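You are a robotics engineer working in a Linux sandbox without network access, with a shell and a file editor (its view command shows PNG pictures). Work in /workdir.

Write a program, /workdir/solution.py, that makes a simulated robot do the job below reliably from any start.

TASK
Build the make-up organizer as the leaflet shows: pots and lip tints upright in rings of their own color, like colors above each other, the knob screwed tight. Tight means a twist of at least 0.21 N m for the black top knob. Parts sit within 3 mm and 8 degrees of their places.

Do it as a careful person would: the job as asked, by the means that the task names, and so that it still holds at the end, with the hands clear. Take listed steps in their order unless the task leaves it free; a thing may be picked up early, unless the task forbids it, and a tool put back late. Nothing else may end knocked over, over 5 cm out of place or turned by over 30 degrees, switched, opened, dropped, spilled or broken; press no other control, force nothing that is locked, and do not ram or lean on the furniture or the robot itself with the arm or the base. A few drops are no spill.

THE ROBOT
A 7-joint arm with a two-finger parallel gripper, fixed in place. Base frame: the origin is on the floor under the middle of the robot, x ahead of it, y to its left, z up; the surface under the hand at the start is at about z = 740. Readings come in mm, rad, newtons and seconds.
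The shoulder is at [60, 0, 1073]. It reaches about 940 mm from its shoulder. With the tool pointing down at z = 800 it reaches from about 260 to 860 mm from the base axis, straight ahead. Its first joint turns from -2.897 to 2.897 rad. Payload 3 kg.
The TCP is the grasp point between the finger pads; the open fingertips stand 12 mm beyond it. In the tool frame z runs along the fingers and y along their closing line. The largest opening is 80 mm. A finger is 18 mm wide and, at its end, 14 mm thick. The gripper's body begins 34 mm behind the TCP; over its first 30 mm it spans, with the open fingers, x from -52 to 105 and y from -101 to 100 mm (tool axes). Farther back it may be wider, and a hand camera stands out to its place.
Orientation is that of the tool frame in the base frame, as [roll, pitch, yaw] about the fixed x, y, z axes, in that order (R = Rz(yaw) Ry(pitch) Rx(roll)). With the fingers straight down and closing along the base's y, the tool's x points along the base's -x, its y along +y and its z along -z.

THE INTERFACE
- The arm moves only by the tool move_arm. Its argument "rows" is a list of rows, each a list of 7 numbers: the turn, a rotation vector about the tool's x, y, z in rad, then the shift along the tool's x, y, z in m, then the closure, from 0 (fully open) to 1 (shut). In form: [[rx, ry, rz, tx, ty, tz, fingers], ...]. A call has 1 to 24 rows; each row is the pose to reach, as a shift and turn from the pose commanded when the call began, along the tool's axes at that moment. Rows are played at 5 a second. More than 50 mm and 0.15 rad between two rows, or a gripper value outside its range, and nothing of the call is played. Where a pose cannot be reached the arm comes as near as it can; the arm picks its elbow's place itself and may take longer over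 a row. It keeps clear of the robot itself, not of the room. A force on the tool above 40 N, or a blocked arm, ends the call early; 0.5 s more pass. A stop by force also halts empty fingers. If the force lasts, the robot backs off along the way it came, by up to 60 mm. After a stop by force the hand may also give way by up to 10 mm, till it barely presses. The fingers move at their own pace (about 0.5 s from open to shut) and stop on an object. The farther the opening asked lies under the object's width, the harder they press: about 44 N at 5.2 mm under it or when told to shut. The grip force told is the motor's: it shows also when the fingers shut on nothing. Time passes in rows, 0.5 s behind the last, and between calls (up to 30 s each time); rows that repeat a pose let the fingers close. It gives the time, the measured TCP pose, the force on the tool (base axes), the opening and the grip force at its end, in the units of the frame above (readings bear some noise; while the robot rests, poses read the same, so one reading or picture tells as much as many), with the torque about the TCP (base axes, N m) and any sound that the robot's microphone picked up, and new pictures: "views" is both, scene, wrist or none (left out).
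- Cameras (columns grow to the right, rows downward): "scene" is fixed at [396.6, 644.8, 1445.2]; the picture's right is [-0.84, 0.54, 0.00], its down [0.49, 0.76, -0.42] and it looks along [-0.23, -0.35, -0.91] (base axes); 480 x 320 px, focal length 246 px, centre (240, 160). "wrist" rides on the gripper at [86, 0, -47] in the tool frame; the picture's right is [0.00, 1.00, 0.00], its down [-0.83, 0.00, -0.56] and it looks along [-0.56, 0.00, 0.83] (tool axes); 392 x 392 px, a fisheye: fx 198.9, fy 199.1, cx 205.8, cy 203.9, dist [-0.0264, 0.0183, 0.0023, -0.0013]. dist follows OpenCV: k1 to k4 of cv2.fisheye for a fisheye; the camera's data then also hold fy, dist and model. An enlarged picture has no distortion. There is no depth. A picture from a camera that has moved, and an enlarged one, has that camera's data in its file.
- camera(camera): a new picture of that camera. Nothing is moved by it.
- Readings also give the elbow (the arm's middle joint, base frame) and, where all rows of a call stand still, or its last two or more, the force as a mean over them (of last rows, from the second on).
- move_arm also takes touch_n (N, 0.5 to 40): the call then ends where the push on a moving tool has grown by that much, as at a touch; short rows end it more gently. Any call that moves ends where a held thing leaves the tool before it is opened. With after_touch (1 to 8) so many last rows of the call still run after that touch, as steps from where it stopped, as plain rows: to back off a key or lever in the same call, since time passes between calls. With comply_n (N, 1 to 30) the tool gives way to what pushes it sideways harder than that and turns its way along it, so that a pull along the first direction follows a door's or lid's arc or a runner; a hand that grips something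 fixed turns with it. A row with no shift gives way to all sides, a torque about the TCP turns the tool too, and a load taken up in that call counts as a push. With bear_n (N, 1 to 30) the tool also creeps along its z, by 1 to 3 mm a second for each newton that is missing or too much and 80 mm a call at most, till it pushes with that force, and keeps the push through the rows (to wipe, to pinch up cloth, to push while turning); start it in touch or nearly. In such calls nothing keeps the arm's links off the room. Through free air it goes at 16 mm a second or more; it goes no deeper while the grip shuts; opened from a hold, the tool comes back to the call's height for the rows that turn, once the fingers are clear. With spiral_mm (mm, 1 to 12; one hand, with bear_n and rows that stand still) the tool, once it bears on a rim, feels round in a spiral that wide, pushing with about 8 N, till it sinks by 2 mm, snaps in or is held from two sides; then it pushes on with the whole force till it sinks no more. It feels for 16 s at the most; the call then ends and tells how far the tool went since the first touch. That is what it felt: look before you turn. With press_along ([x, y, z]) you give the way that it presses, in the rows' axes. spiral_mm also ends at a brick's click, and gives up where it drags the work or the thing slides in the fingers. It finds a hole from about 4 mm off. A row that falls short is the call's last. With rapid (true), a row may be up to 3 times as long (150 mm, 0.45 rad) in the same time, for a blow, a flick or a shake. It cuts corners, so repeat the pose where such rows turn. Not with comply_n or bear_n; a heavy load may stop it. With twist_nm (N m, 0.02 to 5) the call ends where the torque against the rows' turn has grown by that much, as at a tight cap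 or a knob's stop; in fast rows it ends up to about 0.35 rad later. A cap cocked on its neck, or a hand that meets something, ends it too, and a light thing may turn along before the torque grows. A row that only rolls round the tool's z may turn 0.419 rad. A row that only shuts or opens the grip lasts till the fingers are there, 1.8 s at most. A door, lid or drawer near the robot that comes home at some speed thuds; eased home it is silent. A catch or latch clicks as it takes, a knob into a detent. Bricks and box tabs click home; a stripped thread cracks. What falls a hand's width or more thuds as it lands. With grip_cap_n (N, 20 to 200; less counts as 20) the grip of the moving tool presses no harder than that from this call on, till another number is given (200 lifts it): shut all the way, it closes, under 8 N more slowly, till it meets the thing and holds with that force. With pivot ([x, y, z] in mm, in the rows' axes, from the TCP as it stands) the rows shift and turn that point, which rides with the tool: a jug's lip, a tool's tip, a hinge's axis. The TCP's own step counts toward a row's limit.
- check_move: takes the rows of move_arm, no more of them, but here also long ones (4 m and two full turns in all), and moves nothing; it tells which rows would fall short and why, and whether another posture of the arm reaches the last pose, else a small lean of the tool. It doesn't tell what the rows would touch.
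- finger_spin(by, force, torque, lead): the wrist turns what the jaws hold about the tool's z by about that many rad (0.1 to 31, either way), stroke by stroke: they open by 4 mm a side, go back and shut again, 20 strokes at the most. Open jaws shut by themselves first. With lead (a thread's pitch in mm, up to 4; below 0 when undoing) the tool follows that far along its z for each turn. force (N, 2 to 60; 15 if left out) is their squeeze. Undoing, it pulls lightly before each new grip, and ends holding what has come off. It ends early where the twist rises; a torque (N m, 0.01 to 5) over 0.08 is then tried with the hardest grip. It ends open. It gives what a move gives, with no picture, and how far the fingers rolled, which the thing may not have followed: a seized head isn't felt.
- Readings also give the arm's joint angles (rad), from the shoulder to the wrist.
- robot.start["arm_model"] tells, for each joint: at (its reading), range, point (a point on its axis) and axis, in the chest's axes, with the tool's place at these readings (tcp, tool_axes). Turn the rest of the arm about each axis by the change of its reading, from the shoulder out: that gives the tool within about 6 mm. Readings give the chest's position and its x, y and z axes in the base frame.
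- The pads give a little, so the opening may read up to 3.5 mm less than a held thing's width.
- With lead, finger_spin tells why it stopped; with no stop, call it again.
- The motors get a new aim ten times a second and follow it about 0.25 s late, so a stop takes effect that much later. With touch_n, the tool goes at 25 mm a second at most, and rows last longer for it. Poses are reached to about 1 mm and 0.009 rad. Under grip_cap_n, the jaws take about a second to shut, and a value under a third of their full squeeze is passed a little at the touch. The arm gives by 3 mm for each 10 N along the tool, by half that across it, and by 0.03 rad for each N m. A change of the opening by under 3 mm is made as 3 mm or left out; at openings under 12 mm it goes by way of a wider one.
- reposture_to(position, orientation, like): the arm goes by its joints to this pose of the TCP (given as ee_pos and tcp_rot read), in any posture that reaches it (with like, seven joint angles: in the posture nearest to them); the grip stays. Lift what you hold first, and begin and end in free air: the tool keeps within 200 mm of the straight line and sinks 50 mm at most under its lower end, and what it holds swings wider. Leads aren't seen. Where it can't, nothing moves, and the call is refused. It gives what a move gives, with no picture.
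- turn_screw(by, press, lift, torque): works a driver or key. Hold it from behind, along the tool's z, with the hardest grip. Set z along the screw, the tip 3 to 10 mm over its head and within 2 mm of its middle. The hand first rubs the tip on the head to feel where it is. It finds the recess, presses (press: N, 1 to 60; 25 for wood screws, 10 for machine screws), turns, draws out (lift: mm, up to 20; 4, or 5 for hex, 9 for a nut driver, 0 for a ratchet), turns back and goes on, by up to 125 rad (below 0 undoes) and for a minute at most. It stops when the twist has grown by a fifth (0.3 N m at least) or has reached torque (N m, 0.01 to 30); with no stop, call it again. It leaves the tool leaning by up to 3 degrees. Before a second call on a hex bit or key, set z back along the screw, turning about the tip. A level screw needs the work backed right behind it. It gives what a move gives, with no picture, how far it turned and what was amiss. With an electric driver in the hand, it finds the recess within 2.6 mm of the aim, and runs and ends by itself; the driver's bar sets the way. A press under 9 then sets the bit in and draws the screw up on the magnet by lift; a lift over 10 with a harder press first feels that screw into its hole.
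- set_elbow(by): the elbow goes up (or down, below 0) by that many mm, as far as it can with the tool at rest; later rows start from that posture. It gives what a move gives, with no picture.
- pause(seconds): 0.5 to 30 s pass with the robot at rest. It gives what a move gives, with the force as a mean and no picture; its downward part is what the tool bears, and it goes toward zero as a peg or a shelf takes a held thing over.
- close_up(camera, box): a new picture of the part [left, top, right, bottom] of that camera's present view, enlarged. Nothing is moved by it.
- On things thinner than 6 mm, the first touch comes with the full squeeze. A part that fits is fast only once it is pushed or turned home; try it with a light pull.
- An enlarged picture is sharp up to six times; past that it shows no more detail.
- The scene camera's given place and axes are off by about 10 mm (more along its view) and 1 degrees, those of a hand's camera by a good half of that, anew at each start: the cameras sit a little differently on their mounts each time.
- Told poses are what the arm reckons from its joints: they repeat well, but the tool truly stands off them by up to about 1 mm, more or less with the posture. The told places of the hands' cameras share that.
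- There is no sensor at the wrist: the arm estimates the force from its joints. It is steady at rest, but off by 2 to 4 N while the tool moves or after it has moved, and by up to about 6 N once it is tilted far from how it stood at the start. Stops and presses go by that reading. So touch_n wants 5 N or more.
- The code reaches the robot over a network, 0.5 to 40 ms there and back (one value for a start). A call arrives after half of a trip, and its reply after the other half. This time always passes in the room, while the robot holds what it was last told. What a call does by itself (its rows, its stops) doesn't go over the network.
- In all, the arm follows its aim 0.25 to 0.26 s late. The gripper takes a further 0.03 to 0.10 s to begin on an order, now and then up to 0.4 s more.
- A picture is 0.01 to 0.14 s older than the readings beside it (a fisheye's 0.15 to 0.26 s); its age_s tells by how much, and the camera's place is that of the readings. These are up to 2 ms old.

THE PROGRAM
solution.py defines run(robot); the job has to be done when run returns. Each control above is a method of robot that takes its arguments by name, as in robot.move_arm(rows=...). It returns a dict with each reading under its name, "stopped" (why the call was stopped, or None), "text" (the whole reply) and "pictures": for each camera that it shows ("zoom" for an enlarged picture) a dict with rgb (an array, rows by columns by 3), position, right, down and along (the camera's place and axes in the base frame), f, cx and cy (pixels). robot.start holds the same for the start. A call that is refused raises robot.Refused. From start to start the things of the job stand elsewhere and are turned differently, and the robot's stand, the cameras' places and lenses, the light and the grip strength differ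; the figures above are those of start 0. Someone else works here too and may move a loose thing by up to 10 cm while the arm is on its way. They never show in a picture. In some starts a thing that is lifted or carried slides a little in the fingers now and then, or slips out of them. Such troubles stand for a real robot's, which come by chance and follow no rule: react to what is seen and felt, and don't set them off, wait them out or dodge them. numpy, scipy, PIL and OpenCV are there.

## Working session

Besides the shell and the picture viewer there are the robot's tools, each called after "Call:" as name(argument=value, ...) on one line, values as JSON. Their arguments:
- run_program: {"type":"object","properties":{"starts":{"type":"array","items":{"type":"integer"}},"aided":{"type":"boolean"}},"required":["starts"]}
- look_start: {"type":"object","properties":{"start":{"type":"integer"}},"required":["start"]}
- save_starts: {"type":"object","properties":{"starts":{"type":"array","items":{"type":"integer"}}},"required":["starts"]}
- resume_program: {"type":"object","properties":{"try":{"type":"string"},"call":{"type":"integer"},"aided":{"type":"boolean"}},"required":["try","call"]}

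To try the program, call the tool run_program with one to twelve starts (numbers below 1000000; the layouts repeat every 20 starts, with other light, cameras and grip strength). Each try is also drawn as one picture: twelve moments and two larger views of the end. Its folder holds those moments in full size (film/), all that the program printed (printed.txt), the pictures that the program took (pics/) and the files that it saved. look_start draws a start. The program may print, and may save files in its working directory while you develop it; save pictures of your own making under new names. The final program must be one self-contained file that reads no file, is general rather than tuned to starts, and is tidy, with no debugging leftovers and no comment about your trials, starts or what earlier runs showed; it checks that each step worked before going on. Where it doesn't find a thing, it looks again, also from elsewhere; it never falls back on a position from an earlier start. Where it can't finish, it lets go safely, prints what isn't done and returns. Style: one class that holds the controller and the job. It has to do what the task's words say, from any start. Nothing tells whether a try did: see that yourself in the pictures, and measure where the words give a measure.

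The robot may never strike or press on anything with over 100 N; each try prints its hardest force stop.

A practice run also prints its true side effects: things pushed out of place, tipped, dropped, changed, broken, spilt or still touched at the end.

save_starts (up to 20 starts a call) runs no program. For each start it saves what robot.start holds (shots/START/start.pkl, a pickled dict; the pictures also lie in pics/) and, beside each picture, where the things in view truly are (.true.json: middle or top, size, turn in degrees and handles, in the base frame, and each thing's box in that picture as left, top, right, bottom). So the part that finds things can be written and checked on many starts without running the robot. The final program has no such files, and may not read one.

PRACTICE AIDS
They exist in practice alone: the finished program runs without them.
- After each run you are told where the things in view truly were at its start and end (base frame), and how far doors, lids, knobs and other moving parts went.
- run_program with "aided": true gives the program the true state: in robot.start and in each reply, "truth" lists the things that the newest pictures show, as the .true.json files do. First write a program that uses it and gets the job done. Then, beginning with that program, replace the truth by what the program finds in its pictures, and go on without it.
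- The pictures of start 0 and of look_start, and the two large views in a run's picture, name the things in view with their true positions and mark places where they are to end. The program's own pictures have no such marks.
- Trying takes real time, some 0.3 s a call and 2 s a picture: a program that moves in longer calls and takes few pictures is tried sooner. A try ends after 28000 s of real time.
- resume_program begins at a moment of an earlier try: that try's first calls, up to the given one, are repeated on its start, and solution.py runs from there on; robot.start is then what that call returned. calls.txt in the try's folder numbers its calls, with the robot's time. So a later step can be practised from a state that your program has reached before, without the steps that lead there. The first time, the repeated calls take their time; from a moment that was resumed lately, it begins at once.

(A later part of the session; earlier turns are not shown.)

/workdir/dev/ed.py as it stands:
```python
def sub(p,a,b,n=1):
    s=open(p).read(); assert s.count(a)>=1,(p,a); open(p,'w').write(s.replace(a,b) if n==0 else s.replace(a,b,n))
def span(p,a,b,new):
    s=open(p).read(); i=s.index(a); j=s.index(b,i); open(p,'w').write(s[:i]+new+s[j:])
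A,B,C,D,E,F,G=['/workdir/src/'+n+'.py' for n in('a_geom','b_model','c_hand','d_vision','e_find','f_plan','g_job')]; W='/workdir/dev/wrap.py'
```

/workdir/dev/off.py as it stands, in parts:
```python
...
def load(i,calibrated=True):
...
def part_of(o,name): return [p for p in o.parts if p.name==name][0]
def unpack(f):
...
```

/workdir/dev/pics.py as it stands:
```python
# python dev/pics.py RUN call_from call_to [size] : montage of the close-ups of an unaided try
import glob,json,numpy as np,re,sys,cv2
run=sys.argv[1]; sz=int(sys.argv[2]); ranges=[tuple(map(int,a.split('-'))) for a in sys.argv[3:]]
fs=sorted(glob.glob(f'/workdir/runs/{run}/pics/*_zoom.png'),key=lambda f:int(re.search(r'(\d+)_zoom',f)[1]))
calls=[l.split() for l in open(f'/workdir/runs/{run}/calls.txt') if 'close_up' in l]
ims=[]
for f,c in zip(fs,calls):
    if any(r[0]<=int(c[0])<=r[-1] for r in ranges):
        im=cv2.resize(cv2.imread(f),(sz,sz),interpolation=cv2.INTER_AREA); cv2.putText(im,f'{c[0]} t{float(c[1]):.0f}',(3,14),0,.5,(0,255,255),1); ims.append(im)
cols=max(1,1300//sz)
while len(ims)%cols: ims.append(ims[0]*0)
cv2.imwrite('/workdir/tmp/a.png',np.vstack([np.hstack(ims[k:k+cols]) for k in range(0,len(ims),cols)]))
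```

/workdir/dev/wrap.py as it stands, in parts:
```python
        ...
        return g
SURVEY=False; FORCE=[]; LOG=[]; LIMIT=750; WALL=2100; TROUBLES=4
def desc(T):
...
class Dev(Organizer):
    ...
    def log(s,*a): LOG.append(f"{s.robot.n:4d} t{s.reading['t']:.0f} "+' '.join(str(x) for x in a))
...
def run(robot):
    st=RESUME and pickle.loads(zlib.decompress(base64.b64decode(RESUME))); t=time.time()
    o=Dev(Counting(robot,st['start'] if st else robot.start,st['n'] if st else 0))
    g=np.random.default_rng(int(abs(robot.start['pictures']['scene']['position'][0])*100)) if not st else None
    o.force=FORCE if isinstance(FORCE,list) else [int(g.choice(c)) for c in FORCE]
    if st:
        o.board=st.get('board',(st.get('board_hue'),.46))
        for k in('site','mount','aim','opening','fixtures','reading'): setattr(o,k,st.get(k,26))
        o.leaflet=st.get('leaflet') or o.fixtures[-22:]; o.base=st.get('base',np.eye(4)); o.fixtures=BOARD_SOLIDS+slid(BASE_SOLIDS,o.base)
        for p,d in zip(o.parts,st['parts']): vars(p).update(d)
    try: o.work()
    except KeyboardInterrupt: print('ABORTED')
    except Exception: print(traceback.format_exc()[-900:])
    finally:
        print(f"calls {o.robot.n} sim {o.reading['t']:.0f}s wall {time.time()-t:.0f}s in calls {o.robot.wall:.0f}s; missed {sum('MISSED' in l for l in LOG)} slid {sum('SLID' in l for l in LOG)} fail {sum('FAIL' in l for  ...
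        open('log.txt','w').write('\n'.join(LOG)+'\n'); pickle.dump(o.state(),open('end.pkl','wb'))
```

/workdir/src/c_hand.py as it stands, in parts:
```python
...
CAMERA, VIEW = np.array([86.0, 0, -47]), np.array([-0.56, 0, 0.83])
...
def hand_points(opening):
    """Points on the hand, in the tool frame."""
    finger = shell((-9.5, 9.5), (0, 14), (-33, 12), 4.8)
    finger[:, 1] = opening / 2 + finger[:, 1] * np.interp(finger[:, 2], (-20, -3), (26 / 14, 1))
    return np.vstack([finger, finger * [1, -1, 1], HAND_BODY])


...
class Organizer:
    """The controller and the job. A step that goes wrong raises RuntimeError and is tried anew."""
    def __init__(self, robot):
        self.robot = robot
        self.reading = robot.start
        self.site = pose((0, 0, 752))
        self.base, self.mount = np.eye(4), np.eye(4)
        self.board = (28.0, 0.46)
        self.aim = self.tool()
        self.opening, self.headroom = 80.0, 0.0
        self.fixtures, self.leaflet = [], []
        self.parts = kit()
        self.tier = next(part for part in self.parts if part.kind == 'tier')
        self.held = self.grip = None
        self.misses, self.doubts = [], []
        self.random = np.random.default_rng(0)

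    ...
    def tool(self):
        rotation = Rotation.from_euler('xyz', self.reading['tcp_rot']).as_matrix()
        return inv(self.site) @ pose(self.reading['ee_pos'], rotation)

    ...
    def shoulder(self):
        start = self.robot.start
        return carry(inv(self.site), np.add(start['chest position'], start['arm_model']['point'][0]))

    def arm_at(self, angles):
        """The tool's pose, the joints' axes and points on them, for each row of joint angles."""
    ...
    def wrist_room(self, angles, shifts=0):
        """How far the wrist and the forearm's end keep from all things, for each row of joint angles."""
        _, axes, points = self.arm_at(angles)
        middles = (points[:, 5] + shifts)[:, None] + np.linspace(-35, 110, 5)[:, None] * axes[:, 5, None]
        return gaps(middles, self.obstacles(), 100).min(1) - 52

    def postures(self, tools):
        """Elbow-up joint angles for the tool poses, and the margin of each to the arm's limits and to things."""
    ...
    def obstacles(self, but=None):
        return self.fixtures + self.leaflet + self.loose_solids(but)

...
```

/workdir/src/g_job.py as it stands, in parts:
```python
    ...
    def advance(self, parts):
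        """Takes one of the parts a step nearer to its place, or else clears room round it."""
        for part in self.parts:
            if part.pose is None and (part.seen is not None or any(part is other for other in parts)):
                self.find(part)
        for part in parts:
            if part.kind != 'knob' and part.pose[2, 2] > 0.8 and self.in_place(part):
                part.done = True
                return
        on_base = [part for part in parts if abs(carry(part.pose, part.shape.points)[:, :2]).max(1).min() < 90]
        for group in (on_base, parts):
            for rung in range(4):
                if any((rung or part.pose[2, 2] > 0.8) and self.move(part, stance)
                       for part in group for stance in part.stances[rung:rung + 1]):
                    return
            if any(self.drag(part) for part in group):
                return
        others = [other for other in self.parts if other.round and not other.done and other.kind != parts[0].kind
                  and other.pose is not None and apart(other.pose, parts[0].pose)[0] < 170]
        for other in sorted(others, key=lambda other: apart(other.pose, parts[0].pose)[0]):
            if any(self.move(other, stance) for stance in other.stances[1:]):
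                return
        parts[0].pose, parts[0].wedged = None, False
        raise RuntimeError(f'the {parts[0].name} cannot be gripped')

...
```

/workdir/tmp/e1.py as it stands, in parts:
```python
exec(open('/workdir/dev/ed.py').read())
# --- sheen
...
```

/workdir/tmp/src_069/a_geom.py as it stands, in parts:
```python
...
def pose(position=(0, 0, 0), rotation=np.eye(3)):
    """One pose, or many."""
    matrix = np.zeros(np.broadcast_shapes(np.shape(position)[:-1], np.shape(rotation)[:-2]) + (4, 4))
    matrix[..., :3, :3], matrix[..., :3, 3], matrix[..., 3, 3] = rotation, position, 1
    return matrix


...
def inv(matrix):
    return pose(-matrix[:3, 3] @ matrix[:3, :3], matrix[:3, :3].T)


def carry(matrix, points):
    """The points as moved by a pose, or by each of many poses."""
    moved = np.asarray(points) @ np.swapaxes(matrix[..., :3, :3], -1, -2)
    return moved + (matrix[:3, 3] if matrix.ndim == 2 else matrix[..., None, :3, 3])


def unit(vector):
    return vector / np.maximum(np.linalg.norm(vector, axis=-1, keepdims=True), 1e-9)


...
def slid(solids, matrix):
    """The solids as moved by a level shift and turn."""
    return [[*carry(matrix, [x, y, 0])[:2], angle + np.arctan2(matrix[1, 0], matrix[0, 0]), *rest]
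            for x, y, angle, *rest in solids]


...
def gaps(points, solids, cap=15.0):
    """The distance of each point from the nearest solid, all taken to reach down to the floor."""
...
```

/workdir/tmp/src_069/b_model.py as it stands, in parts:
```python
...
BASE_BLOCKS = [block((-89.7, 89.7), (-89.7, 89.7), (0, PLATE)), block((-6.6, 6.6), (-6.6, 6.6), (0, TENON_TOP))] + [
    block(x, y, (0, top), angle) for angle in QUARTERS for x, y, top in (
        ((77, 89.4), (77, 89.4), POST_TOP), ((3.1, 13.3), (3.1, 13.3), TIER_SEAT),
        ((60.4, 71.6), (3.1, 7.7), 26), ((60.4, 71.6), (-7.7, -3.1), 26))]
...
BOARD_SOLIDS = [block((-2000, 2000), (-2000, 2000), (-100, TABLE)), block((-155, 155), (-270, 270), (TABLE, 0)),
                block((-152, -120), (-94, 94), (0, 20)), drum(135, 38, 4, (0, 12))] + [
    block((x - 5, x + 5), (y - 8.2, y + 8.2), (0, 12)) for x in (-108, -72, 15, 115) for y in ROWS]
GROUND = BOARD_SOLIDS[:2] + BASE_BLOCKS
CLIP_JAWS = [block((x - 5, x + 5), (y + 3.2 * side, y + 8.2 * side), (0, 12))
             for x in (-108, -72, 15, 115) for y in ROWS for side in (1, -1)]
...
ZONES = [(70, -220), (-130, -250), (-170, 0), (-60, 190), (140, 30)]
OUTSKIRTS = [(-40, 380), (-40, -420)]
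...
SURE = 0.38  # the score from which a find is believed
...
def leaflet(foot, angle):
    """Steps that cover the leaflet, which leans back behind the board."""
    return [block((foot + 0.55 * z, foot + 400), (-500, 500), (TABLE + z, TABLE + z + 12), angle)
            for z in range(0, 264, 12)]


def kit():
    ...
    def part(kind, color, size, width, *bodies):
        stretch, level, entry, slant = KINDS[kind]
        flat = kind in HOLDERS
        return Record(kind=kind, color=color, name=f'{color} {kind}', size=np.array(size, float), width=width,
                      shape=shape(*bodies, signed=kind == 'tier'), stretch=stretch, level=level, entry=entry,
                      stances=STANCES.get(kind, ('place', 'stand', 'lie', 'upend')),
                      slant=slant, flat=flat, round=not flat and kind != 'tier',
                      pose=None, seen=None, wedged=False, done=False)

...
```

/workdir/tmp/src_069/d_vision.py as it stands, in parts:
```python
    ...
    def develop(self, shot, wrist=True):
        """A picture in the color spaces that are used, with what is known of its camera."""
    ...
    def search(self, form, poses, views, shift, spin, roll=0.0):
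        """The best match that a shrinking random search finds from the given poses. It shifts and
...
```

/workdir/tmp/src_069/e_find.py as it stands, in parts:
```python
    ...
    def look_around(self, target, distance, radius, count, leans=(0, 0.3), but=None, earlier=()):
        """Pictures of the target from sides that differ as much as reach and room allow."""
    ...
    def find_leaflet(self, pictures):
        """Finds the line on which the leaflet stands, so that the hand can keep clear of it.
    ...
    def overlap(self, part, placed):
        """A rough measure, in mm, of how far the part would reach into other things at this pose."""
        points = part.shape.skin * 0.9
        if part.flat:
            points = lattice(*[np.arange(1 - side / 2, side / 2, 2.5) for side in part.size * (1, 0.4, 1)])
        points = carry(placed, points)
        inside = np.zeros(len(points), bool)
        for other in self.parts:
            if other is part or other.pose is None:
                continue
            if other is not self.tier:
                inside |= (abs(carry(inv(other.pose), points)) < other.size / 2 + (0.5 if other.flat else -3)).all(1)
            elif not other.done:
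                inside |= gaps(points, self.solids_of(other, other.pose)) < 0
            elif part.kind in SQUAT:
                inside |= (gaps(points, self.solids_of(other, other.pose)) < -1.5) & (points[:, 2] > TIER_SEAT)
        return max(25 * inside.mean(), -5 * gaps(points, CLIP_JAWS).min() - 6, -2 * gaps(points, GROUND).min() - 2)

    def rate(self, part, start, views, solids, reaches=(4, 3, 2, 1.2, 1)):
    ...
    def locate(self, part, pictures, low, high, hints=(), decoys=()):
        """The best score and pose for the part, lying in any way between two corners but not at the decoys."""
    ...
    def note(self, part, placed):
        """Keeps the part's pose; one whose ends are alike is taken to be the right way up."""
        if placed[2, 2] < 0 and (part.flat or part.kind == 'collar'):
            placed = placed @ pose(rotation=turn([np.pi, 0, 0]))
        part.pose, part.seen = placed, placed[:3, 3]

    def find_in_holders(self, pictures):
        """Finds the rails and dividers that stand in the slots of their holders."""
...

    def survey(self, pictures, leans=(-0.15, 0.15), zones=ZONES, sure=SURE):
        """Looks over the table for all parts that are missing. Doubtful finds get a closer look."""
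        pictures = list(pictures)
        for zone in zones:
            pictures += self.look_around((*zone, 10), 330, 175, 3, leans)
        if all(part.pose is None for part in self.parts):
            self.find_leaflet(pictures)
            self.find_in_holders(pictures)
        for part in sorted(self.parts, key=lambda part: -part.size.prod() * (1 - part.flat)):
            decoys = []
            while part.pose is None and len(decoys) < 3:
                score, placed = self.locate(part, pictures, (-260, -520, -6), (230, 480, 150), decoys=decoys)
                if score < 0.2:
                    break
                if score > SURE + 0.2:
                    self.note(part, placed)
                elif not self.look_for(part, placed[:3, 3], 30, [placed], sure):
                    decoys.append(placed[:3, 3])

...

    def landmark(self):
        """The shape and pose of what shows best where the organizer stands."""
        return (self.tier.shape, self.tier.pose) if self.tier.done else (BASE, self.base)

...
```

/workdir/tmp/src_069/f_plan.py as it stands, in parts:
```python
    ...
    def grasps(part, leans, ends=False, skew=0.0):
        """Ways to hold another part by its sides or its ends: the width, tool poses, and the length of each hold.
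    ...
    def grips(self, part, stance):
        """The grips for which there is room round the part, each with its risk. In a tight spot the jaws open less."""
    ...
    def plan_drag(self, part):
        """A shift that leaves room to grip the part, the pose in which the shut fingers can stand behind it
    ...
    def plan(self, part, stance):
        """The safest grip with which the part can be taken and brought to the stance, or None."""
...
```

View /workdir/tmp/a.png

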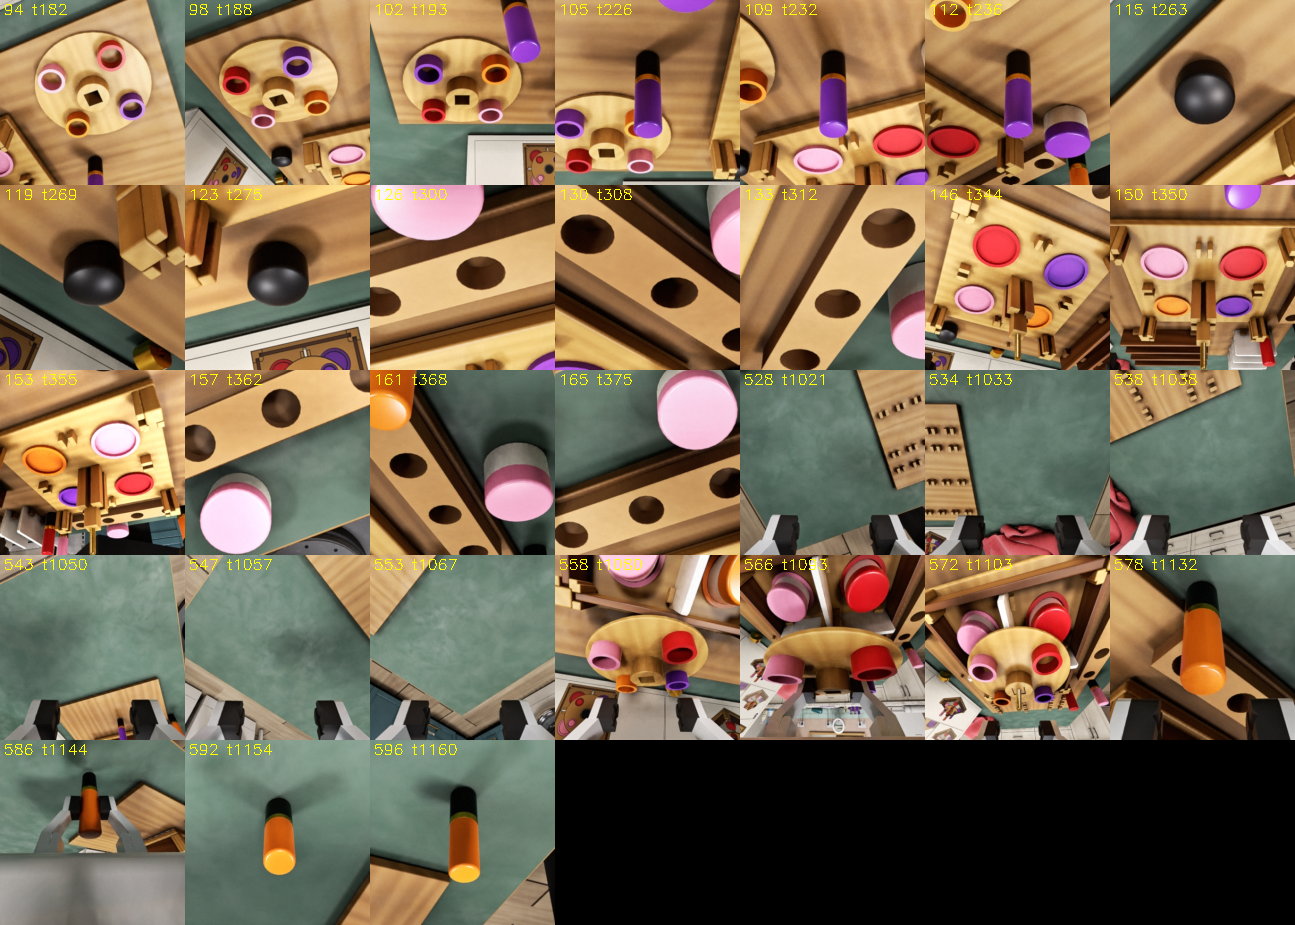

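```bash
cd /workdir
python - <<'EOF'
import glob,re,collections,numpy as np
c=collections.defaultdict(list); bad=[]
for f in sorted(glob.glob('runs/0[3-7]*/log.txt')):
    for l in open(f):
        m=re.search(r'locate (?:\w+ )?(rail|divider|pot|tier|collar|knob|tint) (\S+) (\[.*?\])',l)
        if not m: continue
        t=re.search(r'TRUE\[(.*?)\]',l)
        close=len(glob.glob(f.replace('log.txt','%04d_locate.pkl'%int(l.split()[0]))))
        if t and np.linalg.norm(np.array(t[1].split(),float))<6: c[m[1]].append(float(m[2]))
        elif float(m[2])>.3 and t: bad.append((f[5:-8],l.split()[0],m[1],m[2],m[3]))
for k,v in c.items(): print(k,len(v),np.percentile(v,[0,5,10,25,50]).round(2))
print(len(bad)); print(*bad[-12:],sep='\n')
EOF
cat src/d_vision.py | sed -n 1,75p; sed -n 60,200p src/a_geom.py
```

```text
tier 52 [0.47 0.5  0.51 0.54 0.58]
divider 54 [0.57 0.62 0.67 0.72 0.77]
pot 191 [0.34 0.44 0.51 0.65 0.75]
rail 157 [0.47 0.6  0.63 0.71 0.75]
collar 62 [0.57 0.64 0.66 0.71 0.8 ]
tint 34 [0.52 0.6  0.65 0.67 0.72]
62
('051_start240', '747', 'tint', '0.63', '[-185.9  -96.1    3.6]')
('051_start240', '757', 'tint', '0.64', '[-185.7  -95.6    3.7]')
('062_start1035', '461', 'collar', '0.49', '[29.  30.5 77.2]')
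('062_start1035', '472', 'collar', '0.41', '[28.9 32.  75.4]')
('062_start1035', '550', 'collar', '0.44', '[32.2 30.4 75.9]')
('062_start1035', '561', 'collar', '0.39', '[31.6 31.  74.7]')
('062_start1035', '587', 'collar', '0.42', '[33.  30.9 75.5]')
('062_start1035', '598', 'collar', '0.39', '[31.4 31.  74.8]')
('062_start1035', '622', 'collar', '0.45', '[31.7 30.4 75.7]')
('062_start1035', '633', 'collar', '0.37', '[29.8 32.4 74.7]')
('062_start1035', '633', 'collar', '0.35', '[-65.  -33.5  55. ]')
('064_start1023', '437', 'pot', '0.39', '[31.1 33.7 54.9]')

    # ------------------------------------------------------------ pictures

    def develop(self, shot, wrist=True):
        """A picture in the color spaces that are used, with what is known of its camera."""
        rgb = shot['rgb'].astype(np.float32) / 255
        axes = Rotation.from_matrix(np.c_[shot['right'], shot['down'], shot['along']]).as_matrix()
        return Record(lab=cv2.GaussianBlur(cv2.cvtColor(rgb, cv2.COLOR_RGB2Lab), (0, 0), 0.7),
                      hsv=cv2.cvtColor(cv2.GaussianBlur(rgb, (0, 0), 0.9), cv2.COLOR_RGB2HSV),
                      size=np.array(rgb.shape[1::-1]), focal=shot['f'], centre=np.array([shot['cx'], shot['cy']]),
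                      told=pose(shot['position'], axes), tweak=np.eye(4),
                      tool=self.site @ self.tool() if wrist else None, opening=self.reading['opening'])

    def eye(self, picture):
        """The pose of the camera that took the picture."""
        mount = np.eye(4) if picture.tool is None else self.mount
        return inv(self.site) @ picture.told @ mount @ picture.tweak

    def snap(self, points, margin):
        """An enlarged picture, by the hand camera, of the points with a margin round them."""
        lens = self.robot.start['pictures']['wrist']
        camera = self.tool() @ pose(CAMERA, np.c_[(0, 1, 0), np.cross(unit(VIEW), (0, 1, 0)), unit(VIEW)]) @ self.mount
        rays = carry(inv(camera), np.atleast_2d(points))
        pixels = [lens['cx'], lens['cy']] + lens['f'] * unit(rays[:, :2]) * np.arccos(unit(rays)[:, 2:])
        room = lens['f'] * np.arctan2(margin, np.linalg.norm(rays, axis=1, keepdims=True))
        low, high = (pixels - room).min(0), (pixels + room).max(0)
        half = np.clip((high - low).max() / 2, 33, 130)
        middle = np.clip((low + high) / 2, half, np.array(lens['rgb'].shape[1::-1]) - half)
        box = [int(side) for side in (*(middle - half), *(middle + half))]
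        return self.develop(self.robot.close_up(camera='wrist', box=box)['pictures']['zoom'])

    def sight(self, picture, points, solids):
        """The share of the way to each point that neither the solids nor the hand block."""
        eye = self.eye(picture)[:3, 3]
        share = free_run(eye, points, solids) if len(solids) else np.full(len(points), np.inf)
        if picture.tool is not None:
            tool = inv(picture.tool) @ self.site
            share = np.minimum(share, free_run(carry(tool, eye), carry(tool, points), hand_solids(picture.opening)))
        return share

    def views(self, pictures, solids):
        """The pictures, each with its camera's pose and the depth at which known things hide the rest."""
        views = []
        for picture in pictures:
            eye = self.eye(picture)
            rays = (lattice(*[np.arange(2, side + 2, 4) for side in picture.size]) - picture.centre) / picture.focal
            points, grid = carry(eye, np.c_[rays, np.ones(len(rays))]), -(-picture.size // 4)
            depth, bare = [self.sight(picture, points, some).reshape(grid)
                           for some in (solids, solids[:len(self.fixtures + self.leaflet)])]
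            ground = eye[:3, 3] + bare.clip(0, 3000)[..., None] * (points - eye[:3, 3]).reshape(*grid, 3)
            x, _, z = ground.repeat(4, 0).repeat(4, 1)[:picture.size[0], :picture.size[1]].T
            beyond = ((x < EDGE + 5) | (x > 165) & (z > TABLE + 1)) & (len(solids) > 0)
            views.append(Record(**vars(picture), eye=eye, depth=depth, vacant=depth >= bare,
                                likeness=likeness(picture.hsv, self.board, abs(z - TABLE) < 1, beyond)))
        return views

    @staticmethod
    def pixels(view, points, depth=4):
        """The rows and columns at which the points appear, and which of them are in view,
        hidden by no more than the depth."""
        local = carry(inv(view.eye), points)
        pixels = local[..., :2] / local[..., 2:].clip(1) * view.focal + view.centre
        seen = ((pixels >= 0) & (pixels < view.size)).all(-1) & (local[..., 2] > 1)
        u, v = np.moveaxis((pixels * seen[..., None]).astype(int), -1, 0)
        return v, u, seen & (local[..., 2] < view.depth[u // 4, v // 4] + depth)

    def sample(self, view, points, colors):
        """The likeness of the points' pixels to their colors, and how much each counts: a pixel
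        that may show a known part says little."""
        v, u, seen = self.pixels(view, points)
        return view.likeness[v, u, colors], seen * np.where(view.vacant[u // 4, v // 4], 1, 0.1)

    # ------------------------------------------------------------ finding by color

    def seeds(self, color, views, axes):
    return (angle - middle + np.pi) % (2 * np.pi) + middle - np.pi


def swing(a, b):
    """The smallest rotation that takes the unit vector a to b."""
    axis = np.cross(a, b)
    if np.linalg.norm(axis) < 1e-7 and a @ b < 0:
        axis = 1e-9 * unit(np.cross(a, [0.3, 0.8, 0.5]))
    return turn(axis / max(np.linalg.norm(axis), 1e-12) * np.arctan2(np.linalg.norm(axis), a @ b))


def downward(heading, lean=0.0):
    """Tool axes with the fingers down and the camera facing heading; a lean lifts the camera."""
    return yaw(heading) @ turn([0, lean, 0]) @ np.diag([-1.0, 1.0, -1.0])


def block(x, y, z, angle=0.0, rounding=0.0):
    """A solid from its three ranges, turned about the z axis, with rounded upright edges."""
    middle = yaw(angle)[:2, :2] @ [np.mean(x), np.mean(y)]
    return [*middle, angle, np.ptp(x) / 2, np.ptp(y) / 2, rounding, min(z), max(z)]


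def drum(x, y, radius, z):
    return [x, y, 0.0, radius, radius, radius, min(z), max(z)]


def slid(solids, matrix):
    """The solids as moved by a level shift and turn."""
    return [[*carry(matrix, [x, y, 0])[:2], angle + np.arctan2(matrix[1, 0], matrix[0, 0]), *rest]
            for x, y, angle, *rest in solids]


def in_solids(points, solids):
    """The x and y of each point in the axes of each solid."""
    dx, dy = points[:, None, 0] - solids[:, 0], points[:, None, 1] - solids[:, 1]
    c, s = np.cos(solids[:, 2]), np.sin(solids[:, 2])
    return dx * c + dy * s, dy * c - dx * s


def beside(points, solids):
    """The level distance of each point from each solid's outline, negative inside."""
    x, y = in_solids(points, solids)
    x, y = abs(x) - solids[:, 3] + solids[:, 5], abs(y) - solids[:, 4] + solids[:, 5]
    return np.hypot(x.clip(0), y.clip(0)) + np.minimum(np.maximum(x, y), 0) - solids[:, 5]


def free_run(eye, points, solids):
    """The share of the way from the eye to each point that lies before the first solid."""
    solids = np.asarray(solids, float)
    half = np.c_[solids[:, 3:5] - 0.2 * solids[:, 5:6], (solids[:, 7] - solids[:, 6]) / 2] - 0.2
    enter, leave = 0.0, np.inf
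    for size, start, end in zip(half.T, *[(*in_solids(p, solids), p[:, 2:] - solids[:, 6:].mean(1))
                                          for p in (eye[None], points)]):
        ray = np.where(abs(end - start) < 1e-9, 1e-9, end - start)
        a, b = (-size - start) / ray, (size - start) / ray
        enter, leave = np.maximum(enter, np.minimum(a, b)), np.minimum(leave, np.maximum(a, b))
    return np.where(leave > enter, enter, np.inf).min(1)


def gaps(points, solids, cap=15.0):
    """The distance of each point from the nearest solid, all taken to reach down to the floor."""
    flat = points.reshape(-1, 3)
    low, high = flat.min(0) - cap, flat.max(0) + cap
    x, y, z = flat.T.copy()
    nearest = np.full(len(flat), float(cap))
    for solid in np.asarray(solids, float):
        span = abs(yaw(solid[2])[:2, :2]) @ solid[3:5]
        if solid[7] > low[2] and (solid[:2] + span > low[:2]).all() and (solid[:2] - span < high[:2]).all():
            near = np.flatnonzero((z < solid[7] + cap) & (abs(x - solid[0]) < span[0] + cap)
                                  & (abs(y - solid[1]) < span[1] + cap))
            side, above = beside(flat[near], solid[None])[:, 0], z[near] - solid[7]
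            gap = np.hypot(side.clip(0), above.clip(0)) + np.maximum(side, above).clip(None, 0)
            nearest[near] = np.minimum(nearest[near], gap)
    return nearest.reshape(points.shape[:-1])


def circle(count):
    angles = (np.arange(count) + 0.37) * 2 * np.pi / count
    return np.c_[np.cos(angles), np.sin(angles)]


def rectangle(length, width):
    return np.array([[1, -1], [1, 1], [-1, 1], [-1, -1]]) * [length / 2, width / 2]


def lattice(*axes):
    return np.stack(np.meshgrid(*axes, indexing='ij'), -1).reshape(-1, len(axes)).astype(float)


def shell(x, y, z, spacing):
    """Points on the faces of a box."""
    points = lattice(*[np.linspace(*r, int(np.ceil(np.ptp(r) / spacing)) + 1) for r in (x, y, z)])
    return points[((points == points.min(0)) | (points == points.max(0))).any(1)]


def raised(matrix, height):
    return pose((0, 0, height)) @ matrix


def between(start, end, shares):
    spin = turn_of(end[:3, :3] @ start[:3, :3].T)
    return [pose(start[:3, 3] + s * (end[:3, 3] - start[:3, 3]), turn(s * spin) @ start[:3, :3]) for s in shares]


def apart(a, b):
    """The distance and the angle between two poses."""
    return np.linalg.norm(a[:3, 3] - b[:3, 3]), np.linalg.norm(turn_of(a[:3, :3] @ b[:3, :3].T))


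def robust_step(jacobian, misses, prior, scale):
    """The step that explains the misses, outliers aside, and keeps prior + step near to zero."""
    step = np.zeros(len(prior))
    for _ in range(4):
        weighed = jacobian.T / (1 + ((jacobian @ step - misses) / scale) ** 2) / scale ** 2
        step = np.linalg.solve(weighed @ jacobian + np.eye(len(prior)), weighed @ misses - prior)
    return step
```

```bash
cd /workdir; cat >> dev/off.py <<'EOF'
def raw_pictures(o,run,lo,hi):
    import json,re
    fs=sorted(glob.glob(f'/workdir/runs/{run}/pics/*_zoom.png'),key=lambda f:int(re.search(r'(\d+)_zoom',f)[1]))
    calls=[int(l.split()[0]) for l in open(f'/workdir/runs/{run}/calls.txt') if 'close_up' in l]; P=[]
    for f,c in zip(fs,calls):
        if lo<=c<=hi:
            j=json.load(open(f[:-3]+'json')); j['rgb']=cv2.imread(f)[:,:,::-1].copy(); p=o.develop(j); p.rgb=j['rgb']; p.opening=80; p.call=c
            p.tool=p.told@inv(pose(CAMERA,np.c_[(0,1,0),np.cross(unit(VIEW),(0,1,0)),unit(VIEW)])); P.append(p)
    return P
EOF
cat > tmp/x1.py <<'EOF'
exec(open('/workdir/dev/off.py').read())
o,_,_=unpack('/workdir/runs/070_start312/0124_state.pkl'); c=part_of(o,'brass collar'); c.pose=None
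for lo,hi in((126,133),(157,165)):
    P=raw_pictures(o,'069_start312',lo,hi); spot=np.array([-135,25,10.])
    for k in range(2):
        s,T=o.locate(c,P,spot-(41,41,16),spot+41); print(round(s,2),T is not None and (T[:3,3],T[:3,2]))
P=raw_pictures(o,'069_start312',0,91)
for k in range(3):
    s,T=o.locate(c,P,(-260,-520,-6),(230,480,150)); print('survey',round(s,2),T is not None and (T[:3,3],T[:3,2]))
EOF
python tmp/x1.py; python - <<'EOF'
exec(open('/workdir/dev/ed.py').read())
sub(E,"""        return max(25 * inside.mean(), -5 * gaps(points, CLIP_JAWS).min() - 6, -2 * gaps(points, GROUND).min() - 2)
""","""        ground = BOARD_SOLIDS[:2 if part.kind == 'tint' else 3] + BASE_BLOCKS
        return max(25 * inside.mean(), -5 * gaps(points, CLIP_JAWS).min() - 6, -2 * gaps(points, ground).min() - 2)
""")
sub(B,"GROUND = BOARD_SOLIDS[:2] + BASE_BLOCKS\n","")
span(E,"    def survey(self","    def landmark(self)",'''    def sift(self, part, pictures, corners, span, trusted, decoys=()):
        """The best score and pose for the part in pictures from afar. Finds with less than the trusted
        score get a closer look within the span, and have to compete with the next best if they stay weak."""
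        best = 0, None
        for _ in range(3):
            score, placed = self.locate(part, pictures, *corners, decoys=decoys)
            if score < 0.17:
                break
            decoys = [*decoys, placed[:3, 3]]
            if score < trusted:
                score, placed = self.seek(part, placed[:3, 3], span, [placed])
            best = max(best, (score, placed), key=lambda find: find[0])
            if score > SURE + (0.05 if part is self.tier else 0.15):
                break
        return best

    def survey(self, pictures, leans=(-0.15, 0.15), zones=ZONES, sure=SURE, decoys=()):
        """Looks over the table for all parts that are missing."""
        pictures = list(pictures)
        for zone in zones:
            pictures += self.look_around((*zone, 10), 330, 175, 3, leans)
        if all(part.pose is None for part in self.parts):
            self.find_leaflet(pictures)
            self.find_in_holders(pictures)
        for part in sorted(self.parts, key=lambda part: -part.size.prod() * (1 - part.flat)):
            if part.pose is None:
                score, placed = self.sift(part, pictures, ((-260, -520, -6), (230, 480, 150)), 30, SURE + 0.2, decoys)
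                if score > sure:
                    self.note(part, placed)

    def seek(self, part, spot, span, hints=()):
        """The best score and pose for the part in new pictures of what lies within a span of the spot."""
        reach = span + part.size.max() / 2
        pictures = self.look_around(spot, 190 + reach, reach, 3, (-0.25, 0.05, 0.3))
        corners = (spot - reach).clip((-np.inf, -np.inf, -6)), (spot + reach).clip(None, (np.inf, np.inf, 150))
        if span > 40:
            return self.sift(part, pictures, corners, 15, np.inf)
        return self.locate(part, pictures, *corners, hints)

    def look_for(self, part, spot, span, hints=(), sure=SURE):
        """Looks for the part within a span of the spot, and tells whether it is there."""
        part.pose = None
        score, placed = self.seek(part, spot, span, hints)
        if score > sure:
            self.note(part, placed)
        return score > sure

    def find(self, part):
        """Finds a part that is missing: first near to where it was last, then all over the table, and at last with
        less asked of its looks. If it keeps failing on one spot, something else may have been taken for it."""
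        if part.seen is not None:
            part.trail.append(part.seen)
            if (np.linalg.norm(part.trail - part.seen, axis=1) < 10).sum() % 4 == 3:
                self.survey([], zones=ZONES + OUTSKIRTS, sure=SURE + 0.1, decoys=[part.seen])
        for leans, sure in (((0.05, 0.35), SURE), ((-0.35, -0.1), 0.75 * SURE)):
            if part.pose is None and part.seen is not None:
                self.look_for(part, np.array([*part.seen[:2], 25]), 125, sure=sure)
            if part.pose is None:
                self.survey([], leans, ZONES + OUTSKIRTS, sure)
        if part.pose is None:
            raise LookupError(f'the {part.name} was not found')

''')
sub(B,"pose=None, seen=None, wedged=False","pose=None, seen=None, trail=[], wedged=False")
sub(C,"self.opening, self.headroom = 80.0, 0.0","self.opening, self.headroom, self.leeway = 80.0, 0.0, 6.0")
sub(G,'''        """Takes one of the parts a step nearer to its place, or else clears room round it."""''','''        """Takes one of the parts a step nearer to its place, or else clears room round it.
        As a last resort the hand gives up some of its leeway to the leaflet."""''')
sub(G,"""        parts[0].pose, parts[0].wedged = None, False
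""","""        if self.leeway > 0 and gaps(parts[0].seen, self.leaflet, 60) < 60:
            self.leaflet, self.leeway = slid(self.leaflet, pose((2, 0, 0))), self.leeway - 2
        parts[0].pose, parts[0].wedged = None, False
""")
EOF
grep -n GROUND src/*.py; echo after; python tmp/x1.py
```

```text
0.42 (array([-135.71,   19.59,   10.15]), array([-0.54,  0.32, -0.78]))
0.32 (array([-136.04,   17.88,   11.28]), array([-0.63,  0.27, -0.73]))
0.51 (array([-141.49,  -10.05,    7.22]), array([-0.12, -0.2 , -0.97]))
0.46 (array([-141.46,  -13.83,    7.13]), array([ 0.16, -0.06,  0.98]))
survey 0.5 (array([-129.68,   30.01,    7.04]), array([-0.,  0., -1.]))
survey 0.5 (array([166.81,  31.19,  -1.23]), array([1.  , 0.05, 0.  ]))
survey 0.49 (array([166.8 ,  31.22,  -1.21]), array([1.  , 0.05, 0.  ]))
after
0.18 (array([-114.89,   35.21,   36.28]), array([-0.96, -0.18, -0.21]))
0.17 (array([-118.21,   32.65,   38.36]), array([ 0.72,  0.49, -0.49]))
0.2 (array([-172.23,   12.73,   31.34]), array([ 0.46, -0.88, -0.14]))
0.19 (array([-169.67,   19.43,   30.45]), array([-0.79,  0.39,  0.47]))
survey 0.5 (array([166.8 ,  31.2 ,  -1.23]), array([1.  , 0.05, 0.  ]))
survey 0.5 (array([166.81,  31.19,  -1.23]), array([1.  , 0.05, 0.  ]))
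survey 0.49 (array([166.8 ,  31.22,  -1.21]), array([1.  , 0.05, 0.  ]))
```

```bash
cd /workdir; nproc; free -g | head -2; cat dev/build.sh; python - <<'EOF'
exec(open('/workdir/dev/ed.py').read())
sub(W,"        for p,d in zip(o.parts,st['parts']): vars(p).update(d)\n","        for p,d in zip(o.parts,st['parts']): vars(p).update(d)\n        if FRESH: o.reading=robot.start; o.aim=o.tool(); o.opening=robot.start['opening']\n")
sub(W,"SURVEY=False;","FRESH=False; SURVEY=False;")
EOF
python dev/pics.py 069_start310 185 190-262
```

```text
2
               total        used        free      shared  buff/cache   available
Mem:               3           0           3           0           0           3
#!/bin/bash
# build.sh [final | state.pkl | -] [extra python line]
cd /workdir; cat src/*.py > solution.py
[ "$1" = final ] && exit
cat dev/wrap.py >> solution.py
[ -n "$1" ] && [ "$1" != - ] && python -c "import base64,zlib;print('RESUME=%r'%base64.b64encode(zlib.compress(open('$1','rb').read())))" >> solution.py
[ -n "$2" ] && echo "$2" >> solution.py
python -m py_compile solution.py
```

View /workdir/tmp/a.png

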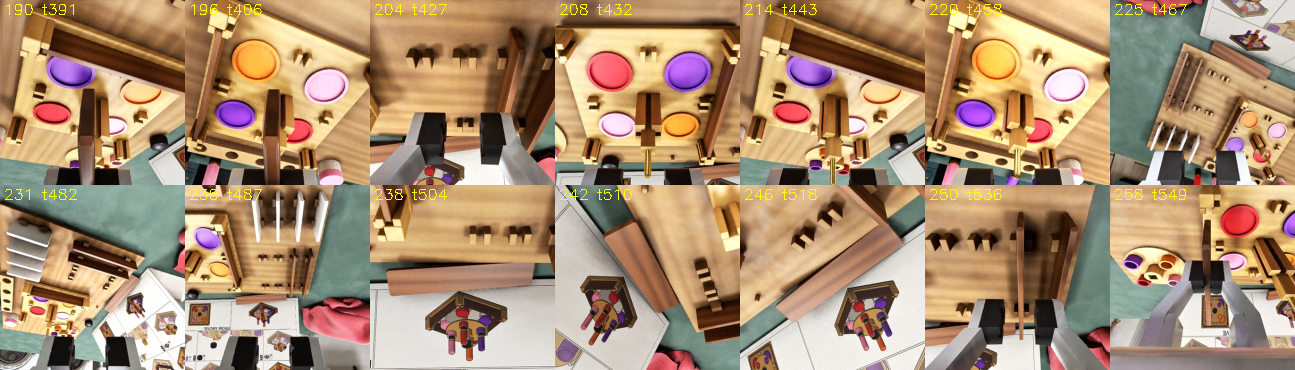

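```bash
cd /workdir; cat > tmp/x2.py <<'EOF'
exec(open('/workdir/dev/off.py').read())
o,_,_=unpack('/workdir/runs/070_start310/end.pkl'); o.held=None
Organizer.reachable=lambda s,*a:True
rails=o.parts[:4]
for p in rails: print(p.done,p.pose is not None and p.pose[:3,3])
for p in rails:
    if p.pose is None: p.pose=pose((0,81.15,29)) if not any(q.done and q.pose[1,3]>50 for q in rails) else pose((0,-81.15,29)); p.done=True
r=[p for p in rails if not p.done][0]; r.pose=None; c=part_of(o,'brass collar')
lf=o.leaflet
def options(p):
    out=[]
    for st in p.stances[1:]:
        g=o.plan(p,st); out.append(g and (st,round(g.risk,1)))
    d=o.plan_drag(p); return out,d[0],d[2]
for k in (-6,-4,-2,0,2,4):
    o.leaflet=slid(lf,pose((k,0,0))); print('collar',k,options(c))
o.leaflet=lf
P=raw_pictures(o,'069_start310',238,246); spot=np.array([170,130,10.])
s,T=o.locate(r,P,spot-(91,91,16),spot+91); print(s,T); o.note(r,T)
for k in (0,2,4,6):
    o.leaflet=slid(lf,pose((k,0,0))); print('rail',k,options(r))
o.leaflet=lf
pickle.dump(dict(base=o.base,board=o.board,site=o.site,mount=o.mount,aim=o.aim,opening=80,fixtures=o.fixtures,leaflet=lf,n=400,reading=o.reading,parts=[{k:v for k,v in vars(p).items() if k in('pose','seen','done')} for p in o.parts],held=[],grip=None,start=o.robot.start),open('/workdir/tmp/gap_state.pkl','wb'))
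EOF
python tmp/x2.py; sed -n 296,312p runs/069_start310/calls.txt | tr '\n' ';'
```

```text
True [ 1.16 81.4  29.  ]
True [  0.68 -80.89  28.99]
False False
False [ 65.08 250.46  15.  ]
collar -6 ([None, None, None], None, None)
collar -4 ([None, None, None], None, None)
collar -2 ([None, None, None], None, None)
collar 0 ([None, None, None], None, None)
collar 2 ([None, None, None], None, None)
collar 4 ([None, None, None], None, None)
0.6024894784155259 [[ -0.06  -0.27  -0.96 168.78]
 [ -0.98   0.18   0.01 130.33]
 [  0.17   0.94  -0.28   7.46]
 [  0.     0.     0.     1.  ]]
rail 0 ([None, None, None], None, None)
rail 2 ([None, None, None], None, None)
rail 4 ([None, None, None], None, None)
rail 6 ([None, None, None], None, None)
296 614.1 s close_up;297 617.3 s move_arm;298 619.5 s reposture_to;299 619.6 s check_move;300 623.5 s move_arm;301 623.5 s close_up;302 623.6 s check_move;303 628.1 s move_arm;304 629.7 s move_arm;305 629.7 s close_up;306 629.7 s check_move;307 633.9 s move_arm;308 633.9 s close_up;309 646.1 s check_move;310 649.2 s move_arm;311 649.3 s close_up;312 649.3 s check_move;
```

```bash
cd /workdir; ls runs/045_start230 | grep -E "04[01]._state"; cat > tmp/x3.py <<'EOF'
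exec(open('/workdir/dev/off.py').read())
Organizer.reachable=lambda s,*a:True
for f in ('045_start230/0412_state.pkl','031_start130/0439_state.pkl','070_start312/0124_state.pkl','064_start1023/0120_state.pkl','045_start231/0105_state.pkl'):
    try: o,_,_=unpack('/workdir/runs/'+f)
    except Exception as e: print(f,e); continue
    c=part_of(o,'brass collar'); lf=o.leaflet; print(f,'shoulder',o.shoulder(),'knob',part_of(o,'black knob').pose[:3,3])
    for k in (-6,-4,-2,0,2,4,6):
        o.leaflet=slid(lf,pose((k,0,0))); G=list(o.grips(c,'lie')); g=o.plan(c,'lie')
        print('  ',k,len(G),g and round(g.risk,1),sorted({(round(float(np.arcsin((c.pose@g.pose)[2,0])),2),round(np.degrees(np.arctan2(-(c.pose@g.pose)[0,1],(c.pose@g.pose)[1,1])))) for g in G})[:8], '' if g else o.plan_drag(c)[0])
EOF
python tmp/x3.py
```

```text
0412_state.pkl
045_start230/0412_state.pkl shoulder [-662.86  -43.56  320.34] knob [146.01 -65.9   10.99]
   -6 0 None [] None
   -4 0 None [] None
   -2 0 None [] None
   0 0 None [] None
   2 0 None [] None
   4 0 None [] None
   6 1 11.7 [(0.37, -179)] 
031_start130/0439_state.pkl shoulder [-662.95  -43.3   319.48] knob [145.88 -65.84  11.1 ]
   -6 0 None [] None
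   -4 0 None [] None
   -2 0 None [] None
   0 0 None [] None
   2 0 None [] None
   4 0 None [] None
   6 1 13.8 [(0.37, -179)] 
070_start312/0124_state.pkl shoulder [-613.01   56.88  320.68] knob [129.93 -60.69  11.17]
   -6 3 9.6 [(-0.25, 3)] 
   -4 6 9.6 [(-0.25, 3), (-0.13, 3)] 
   -2 6 8.1 [(-0.25, 3), (-0.13, 3)] 
   0 6 7.9 [(-0.25, 3), (-0.13, 3)] 
   2 6 7.9 [(-0.25, 3), (-0.13, 3)] 
   4 6 7.9 [(-0.25, 3), (-0.13, 3)] 
   6 6 7.9 [(-0.25, 3), (-0.13, 3)] 
064_start1023/0120_state.pkl shoulder [-463.23    7.34  320.47] knob [123.93 -46.95  11.06]
   -6 3 7.9 [(-0.13, -2)] 
   -4 6 7.7 [(-0.13, -2)] 
   -2 6 6.5 [(-0.13, -2)] 
   0 9 6.3 [(-0.13, -2)] 
   2 9 6.3 [(-0.13, -2)] 
   4 13 6.2 [(-0.13, -2), (-0.0, -2)] 
   6 15 6.2 [(-0.25, 20), (-0.13, -2), (-0.0, -2)] 
045_start231/0105_state.pkl shoulder [-512.96    7.36  320.61] knob [133.88 -39.93  11.11]
   -6 2 11.3 [(0.0, 1)] 
   -4 2 11.0 [(0.0, 1)] 
   -2 4 9.8 [(0.0, 1)] 
   0 7 8.7 [(0.0, 1), (0.12, 1)] 
   2 9 8.1 [(0.0, 1), (0.12, 1)] 
   4 12 7.8 [(0.0, 1), (0.12, 1)] 
   6 12 7.1 [(0.0, 1), (0.12, 1)] 
```

```bash
cd /workdir; cat > tmp/x4.py <<'EOF'
exec(open('/workdir/dev/off.py').read())
Organizer.reachable=lambda s,*a:True
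o,_,_=unpack('/workdir/runs/045_start230/0412_state.pkl'); c=part_of(o,'brass collar')
print(c.pose)
limits=np.array(o.robot.start['arm_model']['range']); print(limits.T)
for lean in (-.75,-.625,-.5,-.375,-.25,.25,.375,.5,.625,.75):
    w,tools,hold=o.grasps(c,[lean])
    k=tools[:,0,2]>0; tools,hold=tools[k],hold[k]
    ang,m=o.postures(tools); pts=carry(tools,hand_points(28)); room=gaps(pts,o.obstacles(),8).min(1); j=room.argmax()
    q=gaps(pts[j],o.obstacles(),8).argmin()
    print(lean,'room %.1f'%room[j],hand_points(28)[q],pts[j,q],'hold %.1f'%hold[j],'margin %.2f'%m[j],'wrist %.1f'%o.wrist_room(ang[j:j+1])[0],ang[j])
    _,ax,P=o.arm_at(ang[j:j+1]); print('        wrist',P[0,5],ax[0,5])
EOF
python tmp/x4.py; ls runs/045_start230/film runs/031_start130/film 2>&1 | tr '\n' ' '
```

```text
[[ -0.01  -0.     1.   174.22]
 [  1.     0.02   0.01 103.09]
 [ -0.02   1.     0.    -1.38]
 [  0.     0.     0.     1.  ]]
[[-2.86 -1.73 -2.86  0.1  -2.86 -0.58 -3.65]
 [ 2.86  1.73  2.86  3.04  2.86  3.12  2.08]]
-0.75 room -28.9 [ 94.98 -14.5  -40.88] [ 74.22  87.37 -28.89] hold 9.5 margin -0.34 wrist -27.5 [ 1.06  1.29 -0.19  1.13 -0.27  0.    0.54]
        wrist [-24.2   55.25 106.03] [-0.39  0.85 -0.35]
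-0.625 room -15.7 [ 94.98 -14.5  -40.88] [ 71.6   87.34 -15.69] hold 8.6 margin -0.16 wrist -13.2 [ 1.01  1.27 -0.09  1.08 -0.2   0.18  0.39]
        wrist [-14.22  67.25 126.99] [-0.32  0.92 -0.22]
-0.5 room -2.7 [111.12 -14.5  -64.98] [44.94 87.01 11.15] hold 8.0 margin 0.06 wrist 5.1 [ 0.98  1.28 -0.04  0.99 -0.13  0.39  0.29]
        wrist [  0.67  75.48 148.66] [-0.27  0.95 -0.14]
-0.375 room -2.4 [ 94.98 -14.5  -40.88] [72.12 87.35  9.31] hold 10.5 margin 0.28 wrist 25.2 [ 0.97  1.36 -0.02  0.78 -0.08  0.63  0.23]
        wrist [ 20.05  81.21 167.26] [-0.22  0.97 -0.08]
-0.25 room -2.0 [ 86.98 -14.5  -60.2 ] [74.49 87.38 38.34] hold 13.7 margin -1.00 wrist 40.1 [ 0.97  1.48 -0.01  0.52 -0.03  0.9   0.19]
        wrist [ 31.42  83.3  181.97] [-0.2   0.98 -0.05]
0.25 room -12.4 [ 94.98 -14.5  -40.88] [249.97 118.52  69.48] hold 9.6 margin -1.00 wrist 43.2 [ 0.97  1.58 -0.01  0.32 -0.03  0.99 -2.95]
        wrist [ 30.36  84.18 185.97] [-0.19  0.98 -0.05]
0.375 room -2.9 [ 94.98 -14.5  -40.88] [240.51 118.4   78.89] hold 8.9 margin 0.28 wrist 22.5 [ 0.98  1.3  -0.02  0.9  -0.08  0.58 -2.9 ]
        wrist [ 12.16  80.36 167.3 ] [-0.23  0.97 -0.09]
0.5 room 2.2 [-54.    18.   -74.29] [91.6  84.08 44.94] hold 10.8 margin 0.05 wrist 4.0 [ 0.98  1.29 -0.04  0.97 -0.13  0.39 -2.85]
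        wrist [  1.54  75.55 146.86] [-0.26  0.95 -0.14]
0.625 room -3.3 [-54.  18. -80.] [86.09 84.02 34.33] hold 12.1 margin -0.20 wrist -15.8 [ 1.    1.3  -0.09  1.03 -0.19  0.2  -2.76]
        wrist [-10.4   67.9  121.12] [-0.31  0.92 -0.22]
0.75 room -4.4 [-38.4  18.  -80. ] [85.   84.   38.29] hold 7.5 margin -0.35 wrist -28.1 [ 1.06  1.27 -0.2   1.16 -0.27 -0.01 -2.59]
        wrist [-27.89  54.38 106.31] [-0.39  0.85 -0.36]
ls: cannot access 'runs/045_start230/film': No such file or directory ls: cannot access 'runs/031_start130/film': No such file or directory 
```

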